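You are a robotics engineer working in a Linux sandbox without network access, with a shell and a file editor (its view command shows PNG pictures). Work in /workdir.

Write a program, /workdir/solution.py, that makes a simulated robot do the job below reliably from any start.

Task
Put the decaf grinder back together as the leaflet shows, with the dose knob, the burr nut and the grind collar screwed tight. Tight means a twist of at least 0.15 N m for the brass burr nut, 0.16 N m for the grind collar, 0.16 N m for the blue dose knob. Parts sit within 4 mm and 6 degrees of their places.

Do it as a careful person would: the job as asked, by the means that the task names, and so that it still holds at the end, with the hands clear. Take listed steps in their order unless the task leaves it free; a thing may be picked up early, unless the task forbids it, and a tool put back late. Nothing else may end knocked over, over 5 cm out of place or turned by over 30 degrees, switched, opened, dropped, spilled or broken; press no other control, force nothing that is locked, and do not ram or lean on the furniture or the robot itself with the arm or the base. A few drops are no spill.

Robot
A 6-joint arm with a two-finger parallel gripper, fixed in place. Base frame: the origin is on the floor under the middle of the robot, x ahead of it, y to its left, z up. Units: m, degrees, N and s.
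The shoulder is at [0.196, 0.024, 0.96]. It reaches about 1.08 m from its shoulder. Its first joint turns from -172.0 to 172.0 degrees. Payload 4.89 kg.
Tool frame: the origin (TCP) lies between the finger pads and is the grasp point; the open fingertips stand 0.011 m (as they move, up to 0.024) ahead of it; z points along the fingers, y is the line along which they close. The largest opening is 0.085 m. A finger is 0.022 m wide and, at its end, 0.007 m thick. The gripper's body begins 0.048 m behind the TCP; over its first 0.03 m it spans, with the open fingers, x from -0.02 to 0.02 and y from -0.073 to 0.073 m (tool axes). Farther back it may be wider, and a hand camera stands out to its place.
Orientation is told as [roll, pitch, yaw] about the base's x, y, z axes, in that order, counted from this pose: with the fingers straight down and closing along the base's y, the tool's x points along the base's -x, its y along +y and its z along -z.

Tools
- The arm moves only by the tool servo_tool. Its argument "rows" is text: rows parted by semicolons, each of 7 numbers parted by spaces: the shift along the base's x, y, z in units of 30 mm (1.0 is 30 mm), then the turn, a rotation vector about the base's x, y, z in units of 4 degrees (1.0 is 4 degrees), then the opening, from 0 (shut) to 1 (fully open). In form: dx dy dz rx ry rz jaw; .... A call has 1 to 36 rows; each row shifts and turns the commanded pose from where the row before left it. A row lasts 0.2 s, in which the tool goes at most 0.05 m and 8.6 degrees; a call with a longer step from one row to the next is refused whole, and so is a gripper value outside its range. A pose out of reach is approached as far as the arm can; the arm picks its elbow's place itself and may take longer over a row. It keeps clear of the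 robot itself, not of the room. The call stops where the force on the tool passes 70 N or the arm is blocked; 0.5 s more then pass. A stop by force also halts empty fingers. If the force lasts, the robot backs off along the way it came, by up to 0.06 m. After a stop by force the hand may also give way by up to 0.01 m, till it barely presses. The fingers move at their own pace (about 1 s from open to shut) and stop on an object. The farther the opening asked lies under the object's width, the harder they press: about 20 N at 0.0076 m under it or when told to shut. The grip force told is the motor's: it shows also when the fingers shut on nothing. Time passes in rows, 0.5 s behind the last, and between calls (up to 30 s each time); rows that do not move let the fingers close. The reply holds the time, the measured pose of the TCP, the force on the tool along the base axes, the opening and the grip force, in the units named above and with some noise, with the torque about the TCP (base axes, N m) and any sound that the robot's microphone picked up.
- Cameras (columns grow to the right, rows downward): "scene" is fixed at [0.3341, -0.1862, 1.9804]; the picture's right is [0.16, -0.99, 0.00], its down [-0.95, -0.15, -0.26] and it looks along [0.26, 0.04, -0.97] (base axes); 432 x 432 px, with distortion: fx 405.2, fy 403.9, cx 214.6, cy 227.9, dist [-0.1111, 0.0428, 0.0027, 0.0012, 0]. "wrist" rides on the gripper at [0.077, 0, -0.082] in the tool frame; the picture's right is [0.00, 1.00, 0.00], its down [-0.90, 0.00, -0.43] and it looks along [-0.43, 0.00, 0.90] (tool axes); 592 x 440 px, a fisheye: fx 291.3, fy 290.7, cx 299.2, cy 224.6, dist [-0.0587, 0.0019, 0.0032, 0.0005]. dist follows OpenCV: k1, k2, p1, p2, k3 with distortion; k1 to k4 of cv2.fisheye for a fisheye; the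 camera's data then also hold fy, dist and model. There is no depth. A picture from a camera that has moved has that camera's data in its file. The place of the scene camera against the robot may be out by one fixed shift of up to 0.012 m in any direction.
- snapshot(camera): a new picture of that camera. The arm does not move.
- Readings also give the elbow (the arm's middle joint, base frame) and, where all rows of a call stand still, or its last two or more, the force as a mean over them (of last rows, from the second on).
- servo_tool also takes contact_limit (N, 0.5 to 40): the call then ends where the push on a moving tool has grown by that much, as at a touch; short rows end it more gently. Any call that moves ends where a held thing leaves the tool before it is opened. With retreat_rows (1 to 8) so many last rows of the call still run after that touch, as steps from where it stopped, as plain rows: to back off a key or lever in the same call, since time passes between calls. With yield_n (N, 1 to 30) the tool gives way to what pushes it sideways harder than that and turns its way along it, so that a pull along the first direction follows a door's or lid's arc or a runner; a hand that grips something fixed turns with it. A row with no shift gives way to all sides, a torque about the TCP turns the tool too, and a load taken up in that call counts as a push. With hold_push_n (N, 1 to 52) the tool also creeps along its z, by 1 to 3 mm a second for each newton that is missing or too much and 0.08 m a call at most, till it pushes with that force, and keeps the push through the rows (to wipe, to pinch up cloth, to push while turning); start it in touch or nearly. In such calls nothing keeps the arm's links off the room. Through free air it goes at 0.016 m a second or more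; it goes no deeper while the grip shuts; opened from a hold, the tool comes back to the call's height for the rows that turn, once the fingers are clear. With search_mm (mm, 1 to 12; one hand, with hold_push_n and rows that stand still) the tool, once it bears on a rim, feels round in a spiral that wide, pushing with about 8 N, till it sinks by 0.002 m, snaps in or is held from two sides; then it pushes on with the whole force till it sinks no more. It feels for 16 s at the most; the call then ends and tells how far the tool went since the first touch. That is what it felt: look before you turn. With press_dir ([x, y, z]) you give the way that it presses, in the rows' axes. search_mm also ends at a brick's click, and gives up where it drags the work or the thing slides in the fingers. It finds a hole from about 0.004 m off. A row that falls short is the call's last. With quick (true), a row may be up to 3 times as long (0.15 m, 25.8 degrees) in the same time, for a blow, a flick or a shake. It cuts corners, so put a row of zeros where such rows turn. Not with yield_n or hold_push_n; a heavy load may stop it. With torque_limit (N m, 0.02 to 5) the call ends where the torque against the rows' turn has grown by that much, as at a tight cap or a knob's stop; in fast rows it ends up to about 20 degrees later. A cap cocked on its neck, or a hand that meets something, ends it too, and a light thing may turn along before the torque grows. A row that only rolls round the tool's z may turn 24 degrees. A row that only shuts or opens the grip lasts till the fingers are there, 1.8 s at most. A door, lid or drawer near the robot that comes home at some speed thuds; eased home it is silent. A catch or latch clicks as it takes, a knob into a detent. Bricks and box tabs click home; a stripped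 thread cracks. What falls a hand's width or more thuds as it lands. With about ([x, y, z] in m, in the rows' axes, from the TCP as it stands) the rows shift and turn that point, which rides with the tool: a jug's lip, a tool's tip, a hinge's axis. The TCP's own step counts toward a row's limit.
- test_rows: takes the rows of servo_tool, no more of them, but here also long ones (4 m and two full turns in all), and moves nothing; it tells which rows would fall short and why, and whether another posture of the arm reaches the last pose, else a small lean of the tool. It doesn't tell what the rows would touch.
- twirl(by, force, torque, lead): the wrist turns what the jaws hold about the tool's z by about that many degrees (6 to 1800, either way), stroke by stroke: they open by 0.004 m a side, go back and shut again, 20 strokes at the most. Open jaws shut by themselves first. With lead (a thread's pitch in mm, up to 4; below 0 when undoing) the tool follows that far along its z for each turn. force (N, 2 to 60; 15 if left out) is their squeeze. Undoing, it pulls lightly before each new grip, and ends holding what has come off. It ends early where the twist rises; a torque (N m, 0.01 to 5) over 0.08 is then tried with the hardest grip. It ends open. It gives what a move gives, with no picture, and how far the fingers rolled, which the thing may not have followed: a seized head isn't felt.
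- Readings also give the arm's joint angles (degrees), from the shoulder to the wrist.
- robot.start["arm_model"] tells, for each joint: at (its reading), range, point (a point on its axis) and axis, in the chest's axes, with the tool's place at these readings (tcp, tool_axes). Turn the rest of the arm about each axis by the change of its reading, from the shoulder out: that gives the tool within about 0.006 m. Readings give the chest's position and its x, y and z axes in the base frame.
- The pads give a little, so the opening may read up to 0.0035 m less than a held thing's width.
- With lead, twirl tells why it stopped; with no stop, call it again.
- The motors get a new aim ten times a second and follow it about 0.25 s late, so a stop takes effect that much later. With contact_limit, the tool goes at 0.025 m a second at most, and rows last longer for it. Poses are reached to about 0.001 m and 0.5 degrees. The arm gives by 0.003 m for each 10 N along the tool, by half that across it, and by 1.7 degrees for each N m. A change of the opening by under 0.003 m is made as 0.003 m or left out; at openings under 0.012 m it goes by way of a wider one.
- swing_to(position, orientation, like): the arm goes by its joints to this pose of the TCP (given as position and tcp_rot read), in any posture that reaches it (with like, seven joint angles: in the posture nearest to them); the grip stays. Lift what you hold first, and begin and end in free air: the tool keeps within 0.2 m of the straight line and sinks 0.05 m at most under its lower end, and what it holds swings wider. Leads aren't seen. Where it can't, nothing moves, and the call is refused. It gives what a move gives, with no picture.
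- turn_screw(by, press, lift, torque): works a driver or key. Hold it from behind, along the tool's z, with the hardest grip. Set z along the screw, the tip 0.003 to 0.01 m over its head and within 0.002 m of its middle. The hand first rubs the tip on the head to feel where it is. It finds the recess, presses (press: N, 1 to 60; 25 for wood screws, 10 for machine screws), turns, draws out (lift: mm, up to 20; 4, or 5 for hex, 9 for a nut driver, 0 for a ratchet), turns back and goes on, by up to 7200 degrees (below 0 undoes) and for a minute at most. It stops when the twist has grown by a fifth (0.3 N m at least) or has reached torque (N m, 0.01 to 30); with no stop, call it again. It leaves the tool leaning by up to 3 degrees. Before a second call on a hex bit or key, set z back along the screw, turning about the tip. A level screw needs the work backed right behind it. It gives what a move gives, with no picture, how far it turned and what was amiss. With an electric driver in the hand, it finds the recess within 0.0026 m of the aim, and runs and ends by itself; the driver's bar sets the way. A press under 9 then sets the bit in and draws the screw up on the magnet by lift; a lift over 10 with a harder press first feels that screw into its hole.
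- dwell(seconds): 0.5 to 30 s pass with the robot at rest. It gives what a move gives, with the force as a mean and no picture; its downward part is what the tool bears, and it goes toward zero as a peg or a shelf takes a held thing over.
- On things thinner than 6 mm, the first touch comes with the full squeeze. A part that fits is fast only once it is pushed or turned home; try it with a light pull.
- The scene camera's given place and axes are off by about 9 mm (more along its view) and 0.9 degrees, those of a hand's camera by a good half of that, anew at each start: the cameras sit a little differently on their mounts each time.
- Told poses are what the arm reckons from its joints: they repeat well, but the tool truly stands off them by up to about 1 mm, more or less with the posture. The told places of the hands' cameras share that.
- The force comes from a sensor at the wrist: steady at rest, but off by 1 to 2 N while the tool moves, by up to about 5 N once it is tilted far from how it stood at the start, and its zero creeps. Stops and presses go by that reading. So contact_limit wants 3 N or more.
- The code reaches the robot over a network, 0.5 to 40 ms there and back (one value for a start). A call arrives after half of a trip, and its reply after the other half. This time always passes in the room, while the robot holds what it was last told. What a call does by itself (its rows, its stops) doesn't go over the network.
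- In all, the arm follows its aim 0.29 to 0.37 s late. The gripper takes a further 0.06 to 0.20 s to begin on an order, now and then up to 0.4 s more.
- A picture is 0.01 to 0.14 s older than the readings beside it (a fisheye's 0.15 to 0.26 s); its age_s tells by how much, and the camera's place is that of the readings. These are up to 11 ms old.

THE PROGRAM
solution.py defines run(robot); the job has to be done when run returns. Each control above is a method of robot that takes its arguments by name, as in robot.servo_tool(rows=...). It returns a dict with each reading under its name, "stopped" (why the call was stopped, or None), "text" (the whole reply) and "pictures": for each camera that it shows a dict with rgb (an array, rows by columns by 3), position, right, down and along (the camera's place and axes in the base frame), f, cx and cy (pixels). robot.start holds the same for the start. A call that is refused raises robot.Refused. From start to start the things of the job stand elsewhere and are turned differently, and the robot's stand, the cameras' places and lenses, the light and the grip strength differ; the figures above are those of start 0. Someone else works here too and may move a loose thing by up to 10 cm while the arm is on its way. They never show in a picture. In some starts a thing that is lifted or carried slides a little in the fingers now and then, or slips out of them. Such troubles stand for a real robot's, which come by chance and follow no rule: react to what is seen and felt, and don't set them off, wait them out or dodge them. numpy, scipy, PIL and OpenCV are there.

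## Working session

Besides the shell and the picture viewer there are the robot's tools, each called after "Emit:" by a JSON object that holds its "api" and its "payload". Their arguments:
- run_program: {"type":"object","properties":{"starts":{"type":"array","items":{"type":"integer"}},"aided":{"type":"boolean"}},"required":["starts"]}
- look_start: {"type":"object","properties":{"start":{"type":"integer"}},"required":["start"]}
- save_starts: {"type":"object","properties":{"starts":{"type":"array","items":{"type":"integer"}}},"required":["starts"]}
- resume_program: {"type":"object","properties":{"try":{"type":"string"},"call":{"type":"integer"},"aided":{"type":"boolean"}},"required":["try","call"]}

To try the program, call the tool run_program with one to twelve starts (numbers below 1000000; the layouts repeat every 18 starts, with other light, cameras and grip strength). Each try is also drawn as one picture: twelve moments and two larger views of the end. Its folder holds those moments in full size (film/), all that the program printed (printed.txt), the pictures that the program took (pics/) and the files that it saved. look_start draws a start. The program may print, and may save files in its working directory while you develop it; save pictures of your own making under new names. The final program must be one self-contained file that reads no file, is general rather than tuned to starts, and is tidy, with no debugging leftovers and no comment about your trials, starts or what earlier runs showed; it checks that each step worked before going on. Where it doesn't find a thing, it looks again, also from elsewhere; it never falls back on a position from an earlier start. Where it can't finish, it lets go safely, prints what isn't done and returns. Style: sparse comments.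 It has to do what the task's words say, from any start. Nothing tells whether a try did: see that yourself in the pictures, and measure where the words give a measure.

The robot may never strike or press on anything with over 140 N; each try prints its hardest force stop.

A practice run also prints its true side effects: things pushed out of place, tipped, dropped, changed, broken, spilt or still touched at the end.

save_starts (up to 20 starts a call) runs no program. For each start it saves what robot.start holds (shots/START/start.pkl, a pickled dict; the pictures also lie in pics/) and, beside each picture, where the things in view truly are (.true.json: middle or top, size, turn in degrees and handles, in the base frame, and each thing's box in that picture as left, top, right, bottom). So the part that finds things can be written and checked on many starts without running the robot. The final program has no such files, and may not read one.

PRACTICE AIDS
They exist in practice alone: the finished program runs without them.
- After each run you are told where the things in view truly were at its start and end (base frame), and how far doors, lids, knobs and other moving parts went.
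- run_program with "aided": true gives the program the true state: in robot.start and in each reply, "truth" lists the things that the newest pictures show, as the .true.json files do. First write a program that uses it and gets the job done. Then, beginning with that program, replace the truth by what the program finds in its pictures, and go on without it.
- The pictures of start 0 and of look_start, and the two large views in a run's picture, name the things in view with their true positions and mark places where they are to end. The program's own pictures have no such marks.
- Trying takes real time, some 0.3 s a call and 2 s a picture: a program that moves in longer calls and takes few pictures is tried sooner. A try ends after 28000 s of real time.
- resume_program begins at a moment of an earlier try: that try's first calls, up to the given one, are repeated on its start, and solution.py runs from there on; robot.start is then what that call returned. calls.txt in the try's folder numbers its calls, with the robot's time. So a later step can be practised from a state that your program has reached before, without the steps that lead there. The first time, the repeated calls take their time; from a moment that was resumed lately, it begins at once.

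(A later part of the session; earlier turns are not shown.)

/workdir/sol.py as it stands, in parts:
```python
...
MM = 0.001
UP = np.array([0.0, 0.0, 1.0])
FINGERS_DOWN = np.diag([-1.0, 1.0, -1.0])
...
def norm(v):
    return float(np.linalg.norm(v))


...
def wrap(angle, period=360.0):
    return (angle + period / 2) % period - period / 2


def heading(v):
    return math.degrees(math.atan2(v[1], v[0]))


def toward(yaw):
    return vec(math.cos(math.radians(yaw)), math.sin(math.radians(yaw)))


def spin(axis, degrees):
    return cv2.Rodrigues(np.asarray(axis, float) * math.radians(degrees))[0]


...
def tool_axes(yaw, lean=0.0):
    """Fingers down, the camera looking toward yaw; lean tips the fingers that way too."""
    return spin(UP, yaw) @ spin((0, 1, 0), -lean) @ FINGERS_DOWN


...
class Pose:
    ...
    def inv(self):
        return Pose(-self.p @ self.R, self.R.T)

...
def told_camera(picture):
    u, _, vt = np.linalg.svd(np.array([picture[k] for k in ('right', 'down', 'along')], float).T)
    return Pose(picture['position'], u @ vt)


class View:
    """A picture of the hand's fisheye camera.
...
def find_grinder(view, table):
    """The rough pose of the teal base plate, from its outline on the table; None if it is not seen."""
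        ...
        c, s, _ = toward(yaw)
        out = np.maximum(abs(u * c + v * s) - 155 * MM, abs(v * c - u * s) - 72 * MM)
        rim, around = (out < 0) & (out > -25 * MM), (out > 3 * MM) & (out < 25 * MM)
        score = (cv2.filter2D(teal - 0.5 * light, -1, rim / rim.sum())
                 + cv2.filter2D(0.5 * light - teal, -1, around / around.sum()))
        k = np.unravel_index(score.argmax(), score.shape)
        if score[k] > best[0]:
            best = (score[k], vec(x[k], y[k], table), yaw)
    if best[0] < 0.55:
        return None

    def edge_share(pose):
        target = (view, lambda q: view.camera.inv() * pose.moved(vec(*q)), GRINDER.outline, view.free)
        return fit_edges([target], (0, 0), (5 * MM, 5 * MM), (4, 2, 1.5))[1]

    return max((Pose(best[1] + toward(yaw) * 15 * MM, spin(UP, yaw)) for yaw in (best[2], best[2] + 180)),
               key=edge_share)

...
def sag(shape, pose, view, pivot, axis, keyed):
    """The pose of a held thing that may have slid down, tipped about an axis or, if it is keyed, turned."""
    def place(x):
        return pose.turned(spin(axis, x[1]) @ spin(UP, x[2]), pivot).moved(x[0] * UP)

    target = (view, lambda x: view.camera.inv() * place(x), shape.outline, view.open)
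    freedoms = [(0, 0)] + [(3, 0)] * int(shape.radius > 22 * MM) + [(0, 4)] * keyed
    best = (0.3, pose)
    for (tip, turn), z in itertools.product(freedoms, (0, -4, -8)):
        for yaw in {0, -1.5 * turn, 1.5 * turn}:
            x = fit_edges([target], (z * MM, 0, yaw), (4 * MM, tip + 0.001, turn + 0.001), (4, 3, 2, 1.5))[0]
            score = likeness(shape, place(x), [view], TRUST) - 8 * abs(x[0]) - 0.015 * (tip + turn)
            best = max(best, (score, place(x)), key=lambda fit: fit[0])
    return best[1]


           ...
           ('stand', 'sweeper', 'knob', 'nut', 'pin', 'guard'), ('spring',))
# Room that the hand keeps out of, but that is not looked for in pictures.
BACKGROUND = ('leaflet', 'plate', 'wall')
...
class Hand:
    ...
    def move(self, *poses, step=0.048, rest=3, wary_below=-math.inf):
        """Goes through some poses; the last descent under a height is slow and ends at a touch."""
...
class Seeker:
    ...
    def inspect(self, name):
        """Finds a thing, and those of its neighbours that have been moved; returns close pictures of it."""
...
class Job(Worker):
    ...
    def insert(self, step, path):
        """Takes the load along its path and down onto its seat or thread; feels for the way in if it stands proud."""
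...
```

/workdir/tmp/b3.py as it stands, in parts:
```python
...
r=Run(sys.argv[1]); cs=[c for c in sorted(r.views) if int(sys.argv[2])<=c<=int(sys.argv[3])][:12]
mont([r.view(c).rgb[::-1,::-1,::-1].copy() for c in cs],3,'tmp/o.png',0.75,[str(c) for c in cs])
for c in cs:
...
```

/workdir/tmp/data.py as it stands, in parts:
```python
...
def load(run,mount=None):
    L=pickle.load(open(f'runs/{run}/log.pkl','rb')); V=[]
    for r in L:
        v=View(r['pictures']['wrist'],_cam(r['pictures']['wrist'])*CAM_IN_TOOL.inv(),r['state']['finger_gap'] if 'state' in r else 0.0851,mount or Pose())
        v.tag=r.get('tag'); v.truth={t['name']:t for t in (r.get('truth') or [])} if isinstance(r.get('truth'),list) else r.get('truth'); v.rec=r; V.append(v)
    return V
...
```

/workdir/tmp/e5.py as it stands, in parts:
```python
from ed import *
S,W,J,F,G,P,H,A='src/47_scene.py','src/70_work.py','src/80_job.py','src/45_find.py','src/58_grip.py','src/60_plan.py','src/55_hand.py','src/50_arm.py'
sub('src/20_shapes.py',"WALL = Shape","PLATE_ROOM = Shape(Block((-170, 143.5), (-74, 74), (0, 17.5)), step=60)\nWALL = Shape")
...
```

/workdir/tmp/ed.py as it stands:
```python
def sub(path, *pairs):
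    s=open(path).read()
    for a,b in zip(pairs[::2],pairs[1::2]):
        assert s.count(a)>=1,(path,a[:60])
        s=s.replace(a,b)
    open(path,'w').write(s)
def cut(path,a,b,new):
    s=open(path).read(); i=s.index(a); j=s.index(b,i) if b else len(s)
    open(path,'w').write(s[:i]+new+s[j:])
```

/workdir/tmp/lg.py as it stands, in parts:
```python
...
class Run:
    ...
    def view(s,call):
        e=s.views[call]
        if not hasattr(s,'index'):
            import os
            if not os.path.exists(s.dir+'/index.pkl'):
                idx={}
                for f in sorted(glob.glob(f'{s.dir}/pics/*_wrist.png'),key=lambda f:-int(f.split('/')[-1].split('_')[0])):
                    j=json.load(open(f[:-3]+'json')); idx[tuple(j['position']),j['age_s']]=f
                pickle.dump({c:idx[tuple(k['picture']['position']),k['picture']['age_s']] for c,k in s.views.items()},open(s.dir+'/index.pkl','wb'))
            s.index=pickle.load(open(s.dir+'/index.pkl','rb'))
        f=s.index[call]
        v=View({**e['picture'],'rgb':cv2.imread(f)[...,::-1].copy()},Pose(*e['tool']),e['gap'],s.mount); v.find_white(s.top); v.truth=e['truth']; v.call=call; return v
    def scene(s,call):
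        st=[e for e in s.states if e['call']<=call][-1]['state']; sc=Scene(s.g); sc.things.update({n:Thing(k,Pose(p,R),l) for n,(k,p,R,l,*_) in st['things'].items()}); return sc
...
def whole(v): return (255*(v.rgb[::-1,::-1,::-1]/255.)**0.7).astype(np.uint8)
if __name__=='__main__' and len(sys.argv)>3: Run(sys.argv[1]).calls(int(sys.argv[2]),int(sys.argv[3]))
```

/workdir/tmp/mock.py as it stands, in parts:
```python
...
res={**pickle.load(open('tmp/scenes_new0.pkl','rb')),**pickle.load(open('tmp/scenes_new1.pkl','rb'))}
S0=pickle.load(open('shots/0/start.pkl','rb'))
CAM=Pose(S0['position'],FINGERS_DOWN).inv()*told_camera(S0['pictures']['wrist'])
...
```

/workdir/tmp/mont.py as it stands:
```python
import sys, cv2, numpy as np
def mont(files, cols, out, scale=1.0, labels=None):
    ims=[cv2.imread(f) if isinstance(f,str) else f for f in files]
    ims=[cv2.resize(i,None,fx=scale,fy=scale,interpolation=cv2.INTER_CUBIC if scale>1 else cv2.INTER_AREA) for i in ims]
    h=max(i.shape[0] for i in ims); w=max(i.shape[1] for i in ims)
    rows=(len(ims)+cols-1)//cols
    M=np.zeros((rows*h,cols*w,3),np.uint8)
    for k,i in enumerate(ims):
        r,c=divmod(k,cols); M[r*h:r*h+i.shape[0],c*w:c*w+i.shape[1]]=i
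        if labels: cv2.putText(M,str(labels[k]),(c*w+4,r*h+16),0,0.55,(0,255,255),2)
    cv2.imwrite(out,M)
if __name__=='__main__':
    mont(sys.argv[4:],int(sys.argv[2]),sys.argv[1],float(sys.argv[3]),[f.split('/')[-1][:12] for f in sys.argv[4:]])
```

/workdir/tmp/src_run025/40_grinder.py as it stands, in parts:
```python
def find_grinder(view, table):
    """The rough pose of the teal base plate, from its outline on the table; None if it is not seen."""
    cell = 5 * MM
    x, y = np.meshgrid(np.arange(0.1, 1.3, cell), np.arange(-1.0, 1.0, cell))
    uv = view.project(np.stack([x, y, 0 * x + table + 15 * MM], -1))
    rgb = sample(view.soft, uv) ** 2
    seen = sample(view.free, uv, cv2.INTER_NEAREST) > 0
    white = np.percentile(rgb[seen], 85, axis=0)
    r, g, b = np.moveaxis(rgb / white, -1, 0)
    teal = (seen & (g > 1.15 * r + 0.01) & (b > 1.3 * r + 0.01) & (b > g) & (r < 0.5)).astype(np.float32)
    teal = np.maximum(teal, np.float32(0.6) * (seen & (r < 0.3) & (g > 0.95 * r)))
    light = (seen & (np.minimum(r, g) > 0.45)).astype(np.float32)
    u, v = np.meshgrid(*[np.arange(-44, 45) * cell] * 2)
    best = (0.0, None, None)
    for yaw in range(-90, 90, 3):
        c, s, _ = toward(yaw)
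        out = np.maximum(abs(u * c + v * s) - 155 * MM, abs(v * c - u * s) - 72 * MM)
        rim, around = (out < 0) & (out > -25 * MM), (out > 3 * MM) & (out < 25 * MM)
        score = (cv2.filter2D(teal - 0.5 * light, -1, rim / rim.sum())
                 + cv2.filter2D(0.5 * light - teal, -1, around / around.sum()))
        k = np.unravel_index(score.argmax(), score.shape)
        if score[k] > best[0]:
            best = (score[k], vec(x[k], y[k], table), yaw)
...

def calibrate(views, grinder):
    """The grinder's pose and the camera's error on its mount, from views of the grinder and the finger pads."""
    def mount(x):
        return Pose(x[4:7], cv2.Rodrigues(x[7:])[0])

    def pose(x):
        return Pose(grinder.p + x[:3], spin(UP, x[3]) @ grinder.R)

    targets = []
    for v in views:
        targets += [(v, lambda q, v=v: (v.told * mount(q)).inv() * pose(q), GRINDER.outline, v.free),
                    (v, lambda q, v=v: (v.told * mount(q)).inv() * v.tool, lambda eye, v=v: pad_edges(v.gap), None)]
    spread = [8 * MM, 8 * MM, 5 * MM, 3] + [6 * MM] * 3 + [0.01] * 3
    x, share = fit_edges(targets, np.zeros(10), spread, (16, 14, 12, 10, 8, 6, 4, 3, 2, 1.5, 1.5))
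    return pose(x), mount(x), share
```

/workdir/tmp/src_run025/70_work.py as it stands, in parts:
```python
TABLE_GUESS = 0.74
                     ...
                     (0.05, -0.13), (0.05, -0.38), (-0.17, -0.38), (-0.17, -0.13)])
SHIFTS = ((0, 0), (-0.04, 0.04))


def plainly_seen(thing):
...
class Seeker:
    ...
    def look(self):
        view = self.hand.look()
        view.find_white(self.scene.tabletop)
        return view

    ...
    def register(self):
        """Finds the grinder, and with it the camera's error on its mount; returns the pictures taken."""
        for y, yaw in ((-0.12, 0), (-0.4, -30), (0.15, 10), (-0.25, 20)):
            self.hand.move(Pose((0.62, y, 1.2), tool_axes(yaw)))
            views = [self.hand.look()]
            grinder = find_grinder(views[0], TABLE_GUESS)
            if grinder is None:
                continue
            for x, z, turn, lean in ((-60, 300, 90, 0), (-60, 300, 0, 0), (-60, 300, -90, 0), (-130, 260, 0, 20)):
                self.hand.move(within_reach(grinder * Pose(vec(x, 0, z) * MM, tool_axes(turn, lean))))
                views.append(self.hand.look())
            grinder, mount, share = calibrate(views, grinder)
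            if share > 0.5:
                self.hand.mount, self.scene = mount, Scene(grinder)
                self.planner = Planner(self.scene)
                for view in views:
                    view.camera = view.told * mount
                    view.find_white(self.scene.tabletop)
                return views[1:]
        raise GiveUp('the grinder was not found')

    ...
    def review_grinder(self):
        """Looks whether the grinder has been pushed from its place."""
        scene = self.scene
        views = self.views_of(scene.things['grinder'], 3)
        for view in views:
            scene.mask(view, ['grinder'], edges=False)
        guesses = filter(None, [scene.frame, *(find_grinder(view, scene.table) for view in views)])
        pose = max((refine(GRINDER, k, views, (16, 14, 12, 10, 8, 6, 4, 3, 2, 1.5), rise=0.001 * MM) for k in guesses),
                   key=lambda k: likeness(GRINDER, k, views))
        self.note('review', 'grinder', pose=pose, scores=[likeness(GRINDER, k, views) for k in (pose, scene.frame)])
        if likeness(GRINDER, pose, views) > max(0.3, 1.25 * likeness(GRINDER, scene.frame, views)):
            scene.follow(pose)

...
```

Emit:
{"api": "run_program", "payload": {"starts": [110,127,278,208,214,269,205,213,264,291], "aided": true}}

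```text
start 110: the program ran to its end; ended at 1341 s after 455 calls; force stops 0; side effects: none; picture: runs/031_start110/film.png
truly, at the start (base frame, m): grounds pan middle [0.611, -0.289, 0.753], turned -86.0 degrees; dosing star middle [0.751, -0.147, 0.753], turned -86.0 degrees; green sweeper middle [0.628, -0.43, 0.748], turned -22.0 degrees; clear doser ring middle [0.759, -0.264, 0.771], turned -75.0 degrees; silver doser lid middle [0.764, -0.411, 0.755], turned -115.0 degrees; lower burr middle [0.75, 0.166, 0.753], turned 129.0 degrees; small spring middle [0.645, 0.187, 0.756], turned -15.0 degrees; small spring middle [0.838, 0.407, 0.748], turned -66.0 degrees; upper burr carrier middle [0.877, 0.173, 0.767], turned -58.0 degrees; red stop pin middle [0.568, 0.111, 0.763], turned -9.0 degrees; bean hopper middle [0.927, -0.186, 0.795], turned -75.0 degrees; finger guard middle [0.596, -0.115, 0.77], turned 160.0 degrees; black hopper lid middle [0.946, -0.404, 0.755], turned -66.0 degrees; blue dose knob middle [0.588, 0.067, 0.747], turned 120.0 degrees; brass burr nut middle [0.693, 0.454, 0.747], turned -118.0 degrees; grind collar middle [0.891, 0.31, 0.769], turned -89.0 degrees
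truly, at the end (base frame, m): grounds pan middle [0.688, 0.0, 0.771], turned -89.0 degrees; clear doser ring middle [0.7, 0.0, 0.866], turned -59.0 degrees; silver doser lid middle [0.701, 0.0, 0.906], turned -87.0 degrees; red stop pin middle [0.82, -0.069, 0.913], turned -81.0 degrees; bean hopper middle [0.819, -0.001, 1.014], turned -60.0 degrees; black hopper lid middle [0.819, -0.001, 1.073], turned -51.0 degrees; grind collar middle [0.82, 0.0, 0.947], turned -104.0 degrees; decaf grinder body middle [0.806, -0.001, 0.845], turned -90.0 degrees
carrier: it slipped out of the fingers
The grinder is assembled.
time 1340.5 calls 455 cpu 301

start 127: the program ran to its end; ended at 49 s after 18 calls; force stops 0; side effects: none; picture: runs/031_start127/film.png
truly, at the start (base frame, m): grounds pan middle [0.16, -0.585, 0.753], turned -40.0 degrees; dosing star middle [0.346, -0.602, 0.753], turned -141.0 degrees; green sweeper middle [0.269, -0.673, 0.748], turned 78.0 degrees; clear doser ring middle [0.266, -0.909, 0.771], turned -54.0 degrees; silver doser lid middle [0.054, -0.747, 0.755], turned -75.0 degrees; lower burr middle [0.657, -0.151, 0.753], turned -40.0 degrees; upper burr carrier middle [0.659, -0.412, 0.767], turned -47.0 degrees; red stop pin middle [0.611, -0.219, 0.771], turned -13.0 degrees; bean hopper middle [0.441, -0.669, 0.795], turned -134.0 degrees; finger guard middle [0.147, -0.807, 0.77], turned -55.0 degrees; black hopper lid middle [0.447, -0.871, 0.755], turned -115.0 degrees; blue dose knob middle [0.607, -0.338, 0.747], turned 167.0 degrees; brass burr nut middle [0.484, -0.179, 0.747], turned -86.0 degrees; grind collar middle [0.803, -0.294, 0.769], turned -59.0 degrees
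truly, at the end (base frame, m): grounds pan middle [0.16, -0.585, 0.753], turned -40.0 degrees; dosing star middle [0.346, -0.602, 0.753], turned -141.0 degrees; green sweeper middle [0.269, -0.673, 0.748], turned 78.0 degrees; clear doser ring middle [0.266, -0.909, 0.771], turned -54.0 degrees; silver doser lid middle [0.054, -0.747, 0.755], turned -75.0 degrees; lower burr middle [0.657, -0.151, 0.753], turned -40.0 degrees; small spring middle [0.369, -0.309, 0.748], turned 132.0 degrees; small spring middle [0.314, -0.415, 0.748], turned -99.0 degrees; upper burr carrier middle [0.659, -0.412, 0.767], turned -47.0 degrees; red stop pin middle [0.611, -0.219, 0.771], turned -13.0 degrees; bean hopper middle [0.441, -0.669, 0.795], turned -134.0 degrees; finger guard middle [0.147, -0.807, 0.77], turned -55.0 degrees; black hopper lid middle [0.447, -0.871, 0.755], turned -115.0 degrees; blue dose knob middle [0.607, -0.338, 0.747], turned 167.0 degrees; brass burr nut middle [0.484, -0.179, 0.747], turned -86.0 degrees; grind collar middle [0.803, -0.294, 0.769], turned -59.0 degrees
Stopped: the grinder was not found. Not done: pan, star, sweeper, knob, ring, doser lid, burr, nut, spring 1, spring 2, spring 3, carrier, collar, pin, hopper, guard, hopper lid.
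time 48.8 calls 18 cpu 6

start 278: the program ran to its end; ended at 1165 s after 427 calls; force stops 0; side effects: none; picture: runs/031_start278/film.png
truly, at the start (base frame, m): grounds pan middle [0.612, -0.306, 0.753], turned -3.0 degrees; dosing star middle [0.704, -0.153, 0.753], turned -67.0 degrees; green sweeper middle [0.59, -0.005, 0.748], turned 46.0 degrees; clear doser ring middle [0.787, -0.303, 0.771], turned -103.0 degrees; silver doser lid middle [0.65, -0.483, 0.755], turned 17.0 degrees; lower burr middle [0.747, 0.134, 0.753], turned -128.0 degrees; small spring middle [0.627, 0.306, 0.748], turned 161.0 degrees; small spring middle [0.727, 0.451, 0.748], turned 47.0 degrees; upper burr carrier middle [0.876, 0.173, 0.767], turned -65.0 degrees; red stop pin middle [0.647, 0.424, 0.763], turned -105.0 degrees; bean hopper middle [0.933, -0.17, 0.795], turned -115.0 degrees; finger guard middle [0.862, -0.535, 0.77], turned -47.0 degrees; black hopper lid middle [1.055, -0.386, 0.755], turned -104.0 degrees; blue dose knob middle [0.576, 0.062, 0.747], turned -43.0 degrees; brass burr nut middle [0.93, 0.297, 0.747], turned 3.0 degrees; grind collar middle [0.855, 0.424, 0.769], turned -173.0 degrees
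truly, at the end (base frame, m): grounds pan middle [0.691, -0.001, 0.771], turned -90.0 degrees; dosing star middle [0.7, 0.0, 0.848], turned -30.0 degrees; clear doser ring middle [0.7, 0.0, 0.866], turned -87.0 degrees; silver doser lid middle [0.701, 0.001, 0.906], turned 47.0 degrees; bean hopper middle [0.82, 0.0, 1.014], turned -100.0 degrees; black hopper lid middle [0.82, 0.0, 1.073], turned -89.0 degrees; grind collar middle [0.82, 0.0, 0.947], turned 157.0 degrees; decaf grinder body middle [0.807, -0.001, 0.845], turned -90.0 degrees
spring 1: it is not where it was
The grinder is assembled.
time 1164.8 calls 427 cpu 65

start 208: the program ran to its end; ended at 1174 s after 382 calls; force stops 0; side effects: none; picture: runs/031_start208/film.png
truly, at the start (base frame, m): grounds pan middle [0.52, -0.276, 0.753], turned -155.0 degrees; dosing star middle [0.666, -0.144, 0.753], turned -87.0 degrees; green sweeper middle [0.58, -0.15, 0.748], turned 62.0 degrees; clear doser ring middle [0.682, -0.263, 0.771], turned -14.0 degrees; silver doser lid middle [0.647, -0.444, 0.755], turned 105.0 degrees; lower burr middle [0.703, 0.183, 0.753], turned 16.0 degrees; small spring middle [0.539, 0.256, 0.748], turned -68.0 degrees; small spring middle [0.69, 0.373, 0.748], turned 176.0 degrees; upper burr carrier middle [0.849, 0.169, 0.767], turned -89.0 degrees; red stop pin middle [0.544, 0.115, 0.763], turned -4.0 degrees; bean hopper middle [0.937, -0.105, 0.778], turned 37.0 degrees; finger guard middle [0.816, -0.362, 0.77], turned -53.0 degrees; black hopper lid middle [0.941, -0.329, 0.755], turned -71.0 degrees; blue dose knob middle [0.535, 0.192, 0.747], turned -132.0 degrees; brass burr nut middle [0.664, 0.299, 0.747], turned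 -170.0 degrees; grind collar middle [0.806, 0.321, 0.769], turned 2.0 degrees
truly, at the end (base frame, m): grounds pan middle [0.642, -0.001, 0.771], turned -90.0 degrees; clear doser ring middle [0.65, 0.0, 0.866], turned 1.0 degrees; silver doser lid middle [0.649, 0.001, 0.906], turned 134.0 degrees; bean hopper middle [0.77, 0.0, 1.014], turned 34.0 degrees; black hopper lid middle [0.771, 0.001, 1.073], turned -56.0 degrees; grind collar middle [0.77, 0.0, 0.947], turned -25.0 degrees; decaf grinder body middle [0.757, -0.001, 0.845], turned -90.0 degrees
spring 2: it slipped out of the fingers
The grinder is assembled.
time 1173.7 calls 382 cpu 64

start 214: the program ran to its end; ended at 1247 s after 444 calls; force stops 0; side effects: none; picture: runs/031_start214/film.png
truly, at the start (base frame, m): grounds pan middle [0.659, -0.273, 0.753], turned 5.0 degrees; dosing star middle [0.785, -0.212, 0.753], turned -25.0 degrees; green sweeper middle [0.637, -0.146, 0.748], turned -37.0 degrees; clear doser ring middle [0.798, -0.344, 0.771], turned -91.0 degrees; silver doser lid middle [0.714, -0.501, 0.755], turned 164.0 degrees; lower burr middle [0.816, 0.102, 0.753], turned -60.0 degrees; upper burr carrier middle [0.935, 0.18, 0.767], turned -115.0 degrees; red stop pin middle [0.594, 0.034, 0.763], turned -19.0 degrees; bean hopper middle [1.103, -0.153, 0.79], turned 79.0 degrees; finger guard middle [0.849, -0.474, 0.77], turned -16.0 degrees; black hopper lid middle [1.065, -0.349, 0.755], turned 53.0 degrees; blue dose knob middle [0.643, -0.082, 0.747], turned -70.0 degrees; brass burr nut middle [0.814, 0.227, 0.747], turned -172.0 degrees; grind collar middle [0.878, 0.332, 0.769], turned -22.0 degrees
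truly, at the end (base frame, m): grounds pan middle [0.742, -0.05, 0.771], turned -90.0 degrees; dosing star middle [0.75, -0.05, 0.848], turned -30.0 degrees; green sweeper middle [0.75, -0.05, 0.869], turned -90.0 degrees; clear doser ring middle [0.751, -0.05, 0.866], turned -76.0 degrees; silver doser lid middle [0.751, -0.05, 0.906], turned -166.0 degrees; red stop pin middle [0.87, -0.119, 0.913], turned -94.0 degrees; bean hopper middle [0.87, -0.05, 1.014], turned 82.0 degrees; black hopper lid middle [0.87, -0.049, 1.073], turned 69.0 degrees; grind collar middle [0.87, -0.05, 0.947], turned -45.0 degrees; decaf grinder body middle [0.856, -0.052, 0.845], turned -90.0 degrees
pan: it slipped out of the fingers
spring 1: it slipped out of the fingers
spring 1: it does not go down on its seat
The grinder is assembled.
time 1247.1 calls 444 cpu 77

start 269: the program ran to its end; ended at 1117 s after 432 calls; force stops 0; side effects: none; picture: runs/031_start269/film.png
truly, at the start (base frame, m): grounds pan middle [0.549, -0.277, 0.753], turned -92.0 degrees; dosing star middle [0.706, -0.193, 0.753], turned -92.0 degrees; green sweeper middle [0.513, -0.046, 0.748], turned 74.0 degrees; clear doser ring middle [0.705, -0.299, 0.771], turned -85.0 degrees; silver doser lid middle [0.595, -0.453, 0.755], turned -105.0 degrees; lower burr middle [0.708, 0.198, 0.753], turned -85.0 degrees; upper burr carrier middle [0.83, 0.175, 0.767], turned 46.0 degrees; red stop pin middle [0.515, 0.109, 0.763], turned -110.0 degrees; bean hopper middle [0.883, -0.167, 0.79], turned 149.0 degrees; finger guard middle [0.698, -0.437, 0.77], turned 90.0 degrees; black hopper lid middle [0.846, -0.322, 0.755], turned -89.0 degrees; blue dose knob middle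 [0.544, 0.049, 0.747], turned -45.0 degrees; brass burr nut middle [0.657, 0.415, 0.747], turned -55.0 degrees; grind collar middle [0.797, 0.358, 0.769], turned 39.0 degrees
truly, at the end (base frame, m): grounds pan middle [0.642, -0.001, 0.771], turned -90.0 degrees; clear doser ring middle [0.65, -0.001, 0.866], turned -54.0 degrees; silver doser lid middle [0.65, 0.0, 0.906], turned -60.0 degrees; bean hopper middle [0.77, 0.0, 1.014], turned 165.0 degrees; black hopper lid middle [0.77, 0.0, 1.073], turned -74.0 degrees; grind collar middle [0.77, 0.0, 0.947], turned 12.0 degrees; decaf grinder body middle [0.757, -0.001, 0.845], turned -90.0 degrees
sweeper: it slipped out of the fingers
spring 2: it is not where it was
collar: it slipped out of the fingers
The grinder is assembled.
time 1116.9 calls 432 cpu 65

start 205: the program ran to its end; ended at 3824 s after 1566 calls; force stops 0; side effects: gr board was pushed out of place; picture: runs/031_start205/film.png
truly, at the start (base frame, m): grounds pan middle [0.504, -0.186, 0.753], turned -14.0 degrees; dosing star middle [0.648, -0.126, 0.753], turned -101.0 degrees; green sweeper middle [0.489, -0.057, 0.748], turned 61.0 degrees; clear doser ring middle [0.642, -0.252, 0.771], turned -112.0 degrees; silver doser lid middle [0.569, -0.393, 0.755], turned -100.0 degrees; lower burr middle [0.681, 0.217, 0.753], turned -89.0 degrees; small spring middle [0.467, 0.094, 0.748], turned 40.0 degrees; small spring middle [0.639, 0.285, 0.748], turned -19.0 degrees; small spring middle [0.451, 0.05, 0.748], turned -29.0 degrees; upper burr carrier middle [0.797, 0.268, 0.767], turned -167.0 degrees; red stop pin middle [0.615, 0.342, 0.763], turned -159.0 degrees; bean hopper middle [0.835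, -0.117, 0.795], turned -72.0 degrees; finger guard middle [0.858, -0.386, 0.77], turned -125.0 degrees; black hopper lid middle [0.78, -0.265, 0.755], turned -90.0 degrees; blue dose knob middle [0.479, 0.327, 0.747], turned 2.0 degrees; brass burr nut middle [0.474, 0.219, 0.747], turned -73.0 degrees
truly, at the end (base frame, m): grounds pan middle [0.588, 0.051, 0.771], turned -90.0 degrees; dosing star middle [0.6, 0.051, 0.848], turned -90.0 degrees; clear doser ring middle [0.6, 0.05, 0.866], turned -82.0 degrees; silver doser lid middle [0.6, 0.05, 0.906], turned -55.0 degrees; lower burr middle [0.719, 0.05, 0.923], turned -104.0 degrees; small spring middle [0.698, 0.089, 0.936], turned -112.0 degrees; upper burr carrier middle [0.797, 0.268, 0.767], turned -167.0 degrees; red stop pin middle [0.615, 0.342, 0.763], turned -159.0 degrees; bean hopper middle [0.835, -0.117, 0.795], turned -72.0 degrees; finger guard middle [0.858, -0.386, 0.77], turned -125.0 degrees; black hopper lid middle [0.78, -0.265, 0.755], turned -90.0 degrees; brass burr nut middle [0.72, 0.05, 0.942], turned -102.0 degrees; grind collar middle [0.722, 0.42, 0.769], turned 163.0 degrees; decaf grinder body middle [0.706, 0.048, 0.845], turned -90.0 degrees
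spring 2: it slipped out of the fingers
spring 2: the fingers met something on their way
spring 3: it slipped out of the fingers
spring 3: it cannot be gripped where it seems to be
spring 3: it cannot be gripped where it seems to be
spring 3: it cannot be gripped where it seems to be
spring 3: it cannot be gripped where it seems to be
spring 3: it does not lie as it did
spring 3: it does not lie as it did
spring 3: it does not lie as it did
spring 3: it does not lie as it did
spring 3: it does not lie as it did
Stopped: the spring 3 could not be fitted. Not done: spring 3, carrier, collar, pin, hopper, guard, hopper lid.
time 3824.2 calls 1566 cpu 894

start 213: the program ran to its end; ended at 1089 s after 375 calls; force stops 0; side effects: none; picture: runs/031_start213/film.png
truly, at the start (base frame, m): grounds pan middle [0.411, -0.209, 0.753], turned 71.0 degrees; dosing star middle [0.535, -0.148, 0.753], turned 100.0 degrees; green sweeper middle [0.39, -0.004, 0.748], turned -57.0 degrees; clear doser ring middle [0.545, -0.27, 0.771], turned -90.0 degrees; silver doser lid middle [0.498, -0.401, 0.755], turned 22.0 degrees; lower burr middle [0.558, 0.166, 0.753], turned -3.0 degrees; small spring middle [0.414, 0.364, 0.748], turned -43.0 degrees; small spring middle [0.703, 0.339, 0.748], turned -73.0 degrees; small spring middle [0.365, 0.098, 0.748], turned 17.0 degrees; upper burr carrier middle [0.661, 0.145, 0.767], turned 7.0 degrees; red stop pin middle [0.499, 0.125, 0.763], turned -127.0 degrees; bean hopper middle [0.855, -0.064, 0.79], turned 3.0 degrees; finger guard middle [0.855, -0.381, 0.77], turned -84.0 degrees; black hopper lid middle [0.715, -0.306, 0.755], turned -82.0 degrees; blue dose knob middle [0.386, 0.208, 0.747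], turned 29.0 degrees; brass burr nut middle [0.554, 0.443, 0.747], turned 1.0 degrees
truly, at the end (base frame, m): grounds pan middle [0.492, 0.0, 0.771], turned -91.0 degrees; clear doser ring middle [0.5, 0.0, 0.866], turned -59.0 degrees; silver doser lid middle [0.501, -0.001, 0.906], turned 66.0 degrees; bean hopper middle [0.62, 0.0, 1.014], turned 2.0 degrees; black hopper lid middle [0.62, 0.0, 1.073], turned -66.0 degrees; grind collar middle [0.62, 0.0, 0.947], turned 43.0 degrees; decaf grinder body middle [0.606, -0.001, 0.845], turned -90.0 degrees
The grinder is assembled.
time 1088.8 calls 375 cpu 60

start 264: the program ran to its end; ended at 1247 s after 451 calls; force stops 0; side effects: none; picture: runs/031_start264/film.png
truly, at the start (base frame, m): grounds pan middle [0.274, -0.443, 0.753], turned -47.0 degrees; dosing star middle [0.503, -0.427, 0.753], turned -134.0 degrees; green sweeper middle [0.363, -0.358, 0.748], turned -34.0 degrees; clear doser ring middle [0.379, -0.505, 0.771], turned -142.0 degrees; silver doser lid middle [0.288, -0.641, 0.755], turned 60.0 degrees; lower burr middle [0.517, -0.178, 0.753], turned -123.0 degrees; upper burr carrier middle [0.745, -0.25, 0.767], turned -123.0 degrees; red stop pin middle [0.48, -0.361, 0.763], turned 87.0 degrees; bean hopper middle [0.741, -0.585, 0.79], turned 136.0 degrees; finger guard middle [0.417, -0.809, 0.77], turned 166.0 degrees; black hopper lid middle [0.489, -0.677, 0.755], turned -156.0 degrees; blue dose knob middle [0.802, 0.01, 0.747], turned 59.0 degrees; brass burr nut middle [0.696, -0.183, 0.747], turned 89.0 degrees; grind collar middle [0.88, -0.133, 0.769], turned 75.0 degrees
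truly, at the end (base frame, m): grounds pan middle [0.56, -0.277, 0.771], turned -135.0 degrees; clear doser ring middle [0.566, -0.283, 0.866], turned -114.0 degrees; silver doser lid middle [0.565, -0.282, 0.906], turned 105.0 degrees; bean hopper middle [0.651, -0.368, 1.014], turned 135.0 degrees; black hopper lid middle [0.652, -0.368, 1.073], turned -123.0 degrees; grind collar middle [0.651, -0.368, 0.947], turned 60.0 degrees; decaf grinder body middle [0.64, -0.359, 0.845], turned -135.0 degrees
sweeper: it is not where it was
nut: it slipped out of the fingers
hopper lid: it slipped out of the fingers
The grinder is assembled.
time 1246.7 calls 451 cpu 79

start 291: the program ran to its end; ended at 1187 s after 436 calls; force stops 0; side effects: none; picture: runs/031_start291/film.png
truly, at the start (base frame, m): grounds pan middle [0.587, -0.339, 0.753], turned 0.0 degrees; dosing star middle [0.645, -0.21, 0.753], turned -84.0 degrees; green sweeper middle [0.571, -0.215, 0.748], turned -99.0 degrees; clear doser ring middle [0.815, -0.538, 0.771], turned -104.0 degrees; silver doser lid middle [0.59, -0.487, 0.755], turned 155.0 degrees; lower burr middle [0.517, -0.038, 0.753], turned 22.0 degrees; upper burr carrier middle [0.848, 0.111, 0.767], turned -73.0 degrees; red stop pin middle [0.549, 0.175, 0.763], turned -114.0 degrees; bean hopper middle [0.814, -0.231, 0.795], turned -86.0 degrees; finger guard middle [0.713, -0.379, 0.77], turned 146.0 degrees; black hopper lid middle [0.946, -0.362, 0.755], turned 89.0 degrees; blue dose knob middle [0.537, 0.309, 0.747], turned -68.0 degrees; brass burr nut middle [0.724, 0.143, 0.747], turned 21.0 degrees; grind collar middle [0.823, 0.249, 0.769], turned -96.0 degrees
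truly, at the end (base frame, m): grounds pan middle [0.642, -0.049, 0.771], turned -90.0 degrees; clear doser ring middle [0.65, -0.05, 0.866], turned -60.0 degrees; silver doser lid middle [0.65, -0.05, 0.906], turned -175.0 degrees; bean hopper middle [0.771, -0.05, 1.014], turned -71.0 degrees; black hopper lid middle [0.77, -0.05, 1.073], turned 104.0 degrees; grind collar middle [0.77, -0.05, 0.947], turned -107.0 degrees; decaf grinder body middle [0.757, -0.051, 0.845], turned -90.0 degrees
pan: it is not where it was
knob: it slipped out of the fingers
ring: it slipped out of the fingers
The grinder is assembled.
time 1187.1 calls 436 cpu 67
```

```bash
cd /workdir; cp -r runs/031_* keep/; cat > tmp/b12.py <<'E'
import sys,time,json,glob,inspect; sys.path.insert(0,'tmp')
from lg import *
import sol
src=inspect.getsource(find_grinder).replace("    if best[0] < 0.55:\n        return None","    return best")
exec(src,sol.__dict__)
S0=pickle.load(open('shots/0/start.pkl','rb'))
def first(d,k=0):
    f=sorted(glob.glob(d+'/pics/*_wrist.png'),key=lambda f:int(f.split('/')[-1].split('_')[0]))[k]
    j=json.load(open(f[:-3]+'json')); j['rgb']=cv2.imread(f)[...,::-1].copy()
    return View(j,told_camera(j)*told_camera(S0['pictures']['wrist']).inv()*Pose(S0['position'],FINGERS_DOWN),0.085,Pose())
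if __name__=='__main__':
    out=[]
    for d in sorted(glob.glob('keep/*')):
        if glob.glob(d+'/pics'):
            v=first(d,1); b=sol.find_grinder(v,0.74); out.append((round(float(b[0]),2),d[5:]))
    print(sorted(out)[:14],sorted(out)[len(out)//2])
    vs=[first('keep/031_start127',k) for k in range(1,10)]
    mont([v.rgb[::-1,::-1,::-1].copy() for v in vs],3,'tmp/o.png',0.75,[str(round(sol.find_grinder(v,0.74)[0],2)) for v in vs])
    print([sol.find_grinder(v,0.74) for v in vs])
E
python3 tmp/b12.py
```

```text
[(0.45, '021_start108'), (0.5, '020_start95'), (0.51, '023_start122'), (0.57, '021_start104'), (0.58, '022_start110'), (0.58, '023_start120'), (0.58, '031_start110'), (0.58, '031_start264'), (0.6, '021_start102'), (0.61, '020_start90'), (0.61, '024_start126'), (0.69, '031_start208'), (0.71, '023_start121'), (0.72, '021_start106')] (0.77, '020_start96')Traceback (most recent call last):
  File "/workdir/tmp/b12.py", line 17, in <module>
    vs=[first('keep/031_start127',k) for k in range(1,10)]
        ~~~~~^^^^^^^^^^^^^^^^^^^^^^^
  File "/workdir/tmp/b12.py", line 8, in first
    f=sorted(glob.glob(d+'/pics/*_wrist.png'),key=lambda f:int(f.split('/')[-1].split('_')[0]))[k]
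      ~~~~~~~~~~~~~~~~~~~~~~~~~~~~~~~~~~~~~~~~~~~~~~~~~~~~~~~~~~~~~~~~~~~~~~~~~~~~~~~~~~~~~~~~~^^^
IndexError: list index out of range
```

View /workdir/tmp/o.png

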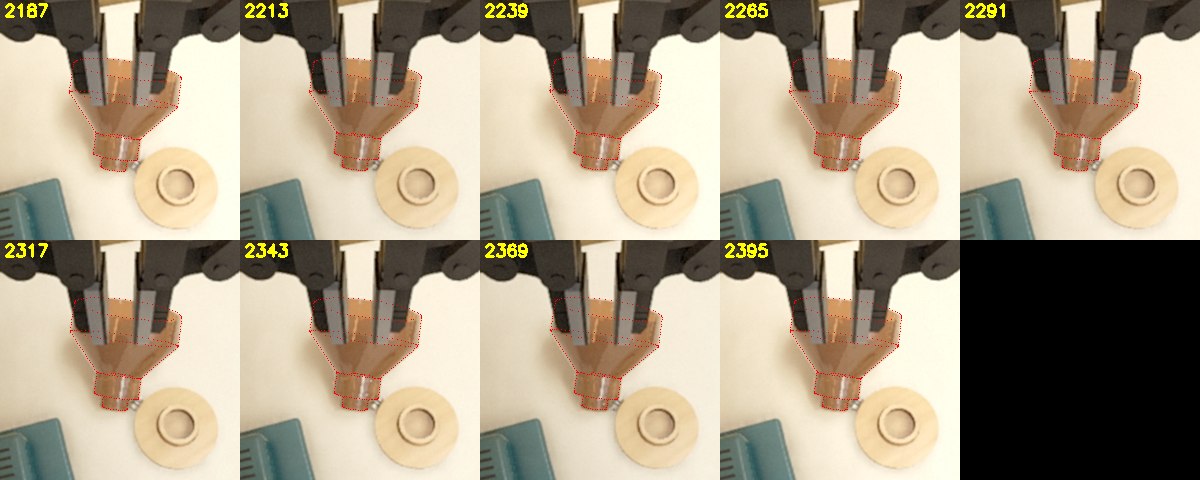

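```bash
cd /workdir; ls keep/031_start127/pics | tr '\n' ' '; cat > tmp/b13.py <<'E'
from b12 import *
n=len(glob.glob('keep/031_start127/pics/*_wrist.png'))
vs=[first('keep/031_start127',k) for k in range(n)]
mont([v.rgb[::-1,::-1,::-1].copy() for v in vs],3,'tmp/o.png',0.75,[str(round(sol.find_grinder(v,0.74)[0],2)) for v in vs])
for v in vs: print(v.tool.p.round(2),sol.find_grinder(v,0.74),(find_grinder(v,0.74) or Pose()).yaw)
E
python3 tmp/b13.py
```

```text
000_scene.json 000_scene.png 000_wrist.json 000_wrist.png 002_wrist.json 002_wrist.png 005_wrist.json 005_wrist.png 007_wrist.json 007_wrist.png 011_wrist.json 011_wrist.png 015_wrist.json 015_wrist.png 018_wrist.json 018_wrist.png 020_wrist.json 020_wrist.png 023_wrist.json 023_wrist.png [ 0.06 -0.45  1.2 ] (np.float32(0.9082472), array([ 0.505, -0.505,  0.74 ]), -45) -45.0
[ 0.62 -0.12  1.2 ] (np.float32(0.72436994), array([ 0.505, -0.515,  0.74 ]), -45) 135.0
[ 0.54 -0.55  1.04] (np.float32(0.4397835), array([ 0.505, -0.49 ,  0.74 ]), -45) 0.0
[ 0.54 -0.55  1.04] (np.float32(0.40063703), array([ 0.515, -0.495,  0.74 ]), -45) 0.0
[ 0.54 -0.55  1.04] (np.float32(0.70283175), array([ 0.505, -0.505,  0.74 ]), -45) -45.0
[ 0.57 -0.58  1.  ] (np.float32(0.6097666), array([ 0.515, -0.495,  0.74 ]), -45) -45.0
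[ 0.62 -0.4   1.2 ] (np.float32(0.3979045), array([ 0.495, -0.505,  0.74 ]), -45) 0.0
[0.62 0.15 1.2 ] (np.float32(0.38979742), array([ 0.495, -0.515,  0.74 ]), -45) 0.0
[ 0.62 -0.25  1.2 ] (np.float32(0.30398306), array([ 0.51, -0.51,  0.74]), -45) 0.0
```

View /workdir/tmp/o.png

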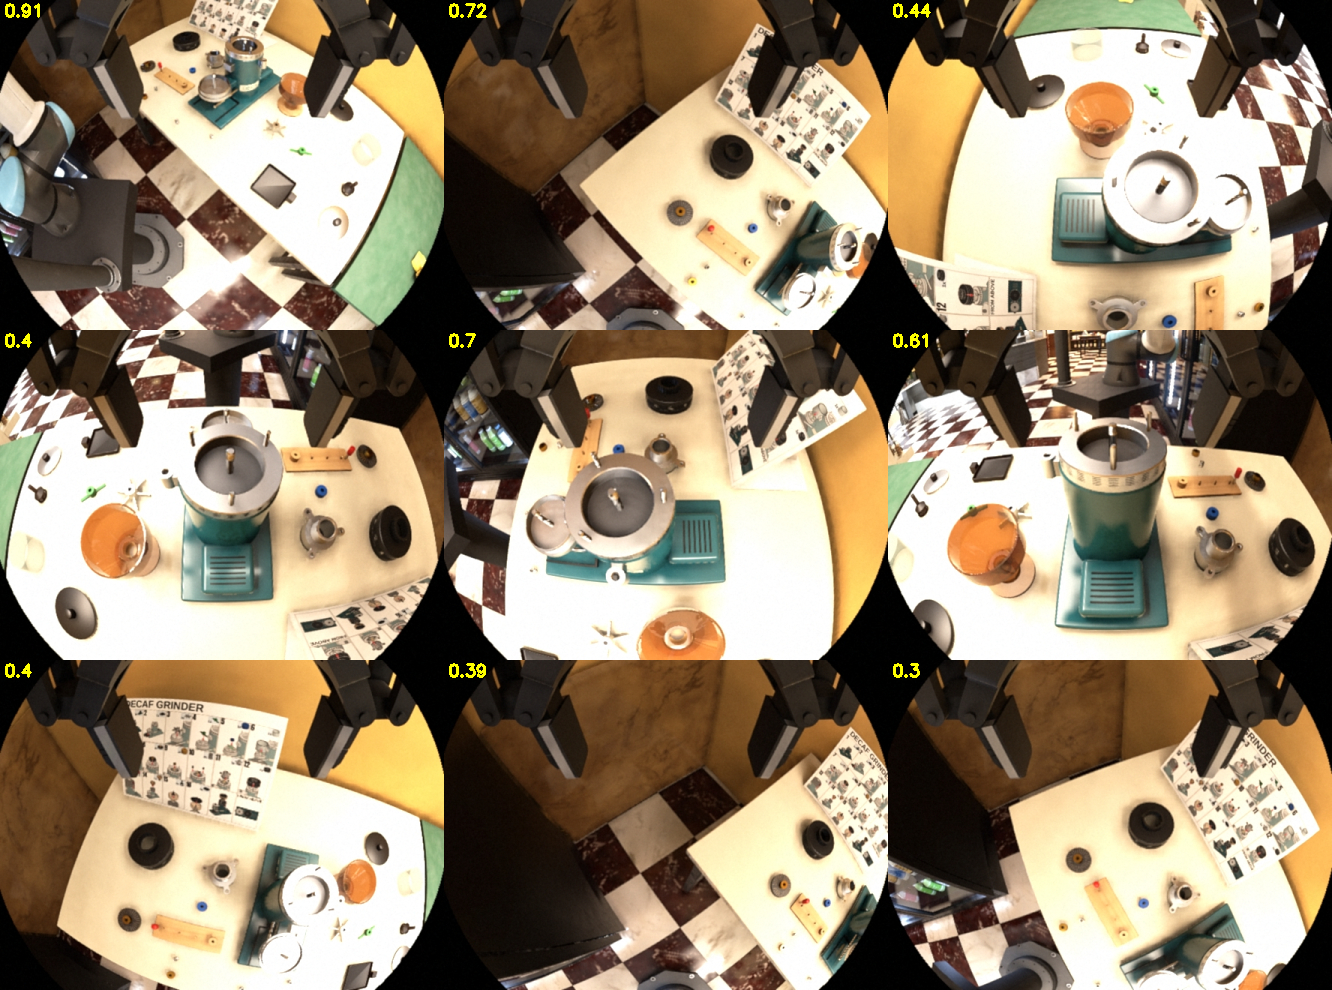

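```bash
cd /workdir; python3 - <<'E'
import sys; sys.path.insert(0,'tmp')
from ed import *
sub('src/40_grinder.py','''"""The rough pose of the teal base plate, from its outline on the table; None if it is not seen."""''',
'''"""How well the teal base plate's outline shows on the table, and the grinder's rough pose, facing the robot."""''',
"    best = (0.0, None, None)\n","    best = (-math.inf, None, None)\n")
cut('src/40_grinder.py',"    if best[0] < 0.55:","\n\ndef calibrate","""    score, middle, yaw = best
    yaw = heading(middle) + wrap(yaw - heading(middle), 180)
    return score, Pose(middle + toward(yaw) * 15 * MM, spin(UP, yaw))
""")
sub('src/70_work.py',"""        for y, yaw in ((-0.12, 0), (-0.4, -30), (0.15, 10), (-0.25, 20)):
            self.hand.move(Pose((0.62, y, 1.2), tool_axes(yaw)))
            views = [self.hand.look()]
            grinder = find_grinder(views[0], TABLE_GUESS)
            if grinder is None:
                continue
""","""        for least, (x, y, yaw) in itertools.product((0.55, 0.3), LOOKOUTS):
            self.hand.move(Pose((x, y, 1.2), tool_axes(yaw)))
            views = [self.hand.look()]
            score, grinder = find_grinder(views[0], TABLE_GUESS)
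            if score < least:
                continue
""","SHIFTS = ((0, 0), (-0.04, 0.04))\n","SHIFTS = ((0, 0), (-0.04, 0.04))\nLOOKOUTS = ((0.62, -0.12, 0), (0.42, -0.3, 0), (0.62, -0.4, -30), (0.62, 0.15, 10), (0.25, -0.5, 0))\n",
"guesses = filter(None, [scene.frame, *(find_grinder(view, scene.table) for view in views)])","guesses = [scene.frame, *(find_grinder(view, scene.table)[1] for view in views)]")
E
python3 build.py dev/log.py; cat > tmp/b12.py <<'E'
import sys,time,json,glob,inspect; sys.path.insert(0,'tmp')
from lg import *
S0=pickle.load(open('shots/0/start.pkl','rb'))
def first(d,k=0):
    f=sorted(glob.glob(d+'/pics/*_wrist.png'),key=lambda f:int(f.split('/')[-1].split('_')[0]))[k]
    j=json.load(open(f[:-3]+'json')); j['rgb']=cv2.imread(f)[...,::-1].copy()
    return View(j,told_camera(j)*told_camera(S0['pictures']['wrist']).inv()*Pose(S0['position'],FINGERS_DOWN),0.085,Pose())
if __name__=='__main__':
    for d in sorted(glob.glob('keep/*'))[int(sys.argv[1])::2]:
        if glob.glob(d+'/pics'):
            vs=[first(d,k) for k in range(8)]; i=next(k for k in range(8) if vs[k].tool.p[2]<1.1)
            gs=[find_grinder(v,0.74) for v in vs[:i]]; g,m,share=calibrate(vs[i-1:i+4],gs[1][1])
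            print(d[5:],round(share,2),[(round(float(s),2),round(norm((p.p-g.p)[:2])*1000),round(wrap(p.yaw-g.yaw))) for s,p in gs],flush=True)
E
python3 tmp/b12.py 0 > tmp/m0.txt & python3 tmp/b12.py 1 > tmp/m1.txt; wait; sort tmp/m0.txt tmp/m1.txt
```

```text
020_start88 0.71 [(0.47, 544, -99), (0.8, 5, 0)]
020_start89 0.69 [(0.59, 13, 9), (0.81, 1, 0)]
020_start90 0.69 [(0.88, 5, 0), (0.61, 5, 0)]
020_start91 0.73 [(1.06, 4, 0), (0.81, 17, 0)]
020_start92 0.72 [(0.9, 5, 0), (0.84, 5, 0)]
020_start93 0.7 [(0.88, 5, 0), (0.75, 5, 0)]
020_start94 0.67 [(0.87, 5, 0), (0.8, 5, 0)]
020_start95 0.69 [(0.66, 7, 0), (0.5, 11, 0), (0.93, 11, 0)]
020_start96 0.69 [(0.63, 0, 0), (0.77, 0, 0)]
020_start97 0.67 [(0.94, 7, 0), (0.87, 5, 0)]
020_start98 0.67 [(0.79, 11, 3), (0.84, 6, 0)]
020_start99 0.73 [(0.91, 6, 0), (0.89, 6, 0)]
021_start100 0.71 [(0.67, 7, 0), (0.73, 7, 0)]
021_start101 0.69 [(0.91, 7, 0), (0.82, 11, 0)]
021_start102 0.73 [(0.89, 10, 0), (0.6, 12, 0)]
021_start103 0.72 [(0.77, 10, 0), (0.74, 10, 0)]
021_start104 0.74 [(1.07, 8, 0), (0.57, 11, 0)]
021_start105 0.66 [(0.91, 10, 0), (0.85, 10, 0)]
021_start106 0.7 [(0.76, 5, 0), (0.72, 5, 0)]
021_start107 0.67 [(0.74, 15, 0), (0.72, 11, 0)]
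021_start108 0.69 [(0.58, 5, 3), (0.45, 0, 0), (0.94, 10, 0)]
021_start109 0.74 [(0.76, 4, 0), (0.84, 11, 0)]
022_start110 0.66 [(0.57, 5, 0), (0.58, 5, 0), (0.82, 4, 0)]
023_start116 0.69 [(0.61, 6, 0), (0.8, 7, 0)]
023_start117 0.73 [(0.95, 5, 0), (0.84, 0, 0)]
023_start118 0.7 [(0.76, 5, 0), (0.74, 1, 0)]
023_start119 0.68 [(0.68, 5, 0), (0.75, 7, 0)]
023_start120 0.71 [(0.89, 8, 0), (0.58, 12, 0)]
023_start121 0.65 [(0.58, 11, 0), (0.71, 10, 0)]
023_start122 0.75 [(1.0, 11, 0), (0.51, 20, 0), (0.59, 16, 0)]
023_start123 0.7 [(0.89, 6, 0), (0.85, 1, 0)]
024_start124 0.72 [(0.92, 11, 0), (0.88, 7, 0)]
024_start125 0.7 [(0.87, 15, 0), (0.75, 10, -3)]
024_start126 0.73 [(0.64, 9, 0), (0.61, 4, 0)]
024_start127 0.68 [(0.91, 9, 0), (0.72, 18, 0)]
024_start128 0.7 [(0.75, 0, 0), (0.82, 0, 0)]
024_start129 0.72 [(0.59, 8, 0), (0.77, 8, 0)]
024_start130 0.73 [(0.87, 7, 0), (0.83, 7, 0)]
024_start132 0.73 [(0.5, 14, 0), (0.77, 11, 0)]
024_start133 0.69 [(0.72, 9, 0), (0.85, 10, 0)]
031_start110 0.65 [(0.57, 5, 0), (0.58, 5, 0)]
031_start127 0.64 [(0.91, 9, 0), (0.72, 18, 0)]
031_start205 0.67 [(0.96, 5, 0), (0.83, 5, 0)]
031_start208 0.66 [(0.86, 6, 0), (0.69, 6, 0)]
031_start213 0.72 [(0.79, 5, 0), (0.85, 5, 0)]
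031_start214 0.7 [(0.55, 18, 0), (0.84, 11, 0)]
031_start264 0.69 [(0.74, 12, 0), (0.58, 2, -3)]
031_start269 0.71 [(0.74, 7, 0), (0.76, 5, 0)]
031_start278 0.74 [(0.81, 5, 0), (0.8, 10, 0)]
031_start291 0.74 [(0.59, 15, 0), (0.76, 10, 0)]
```

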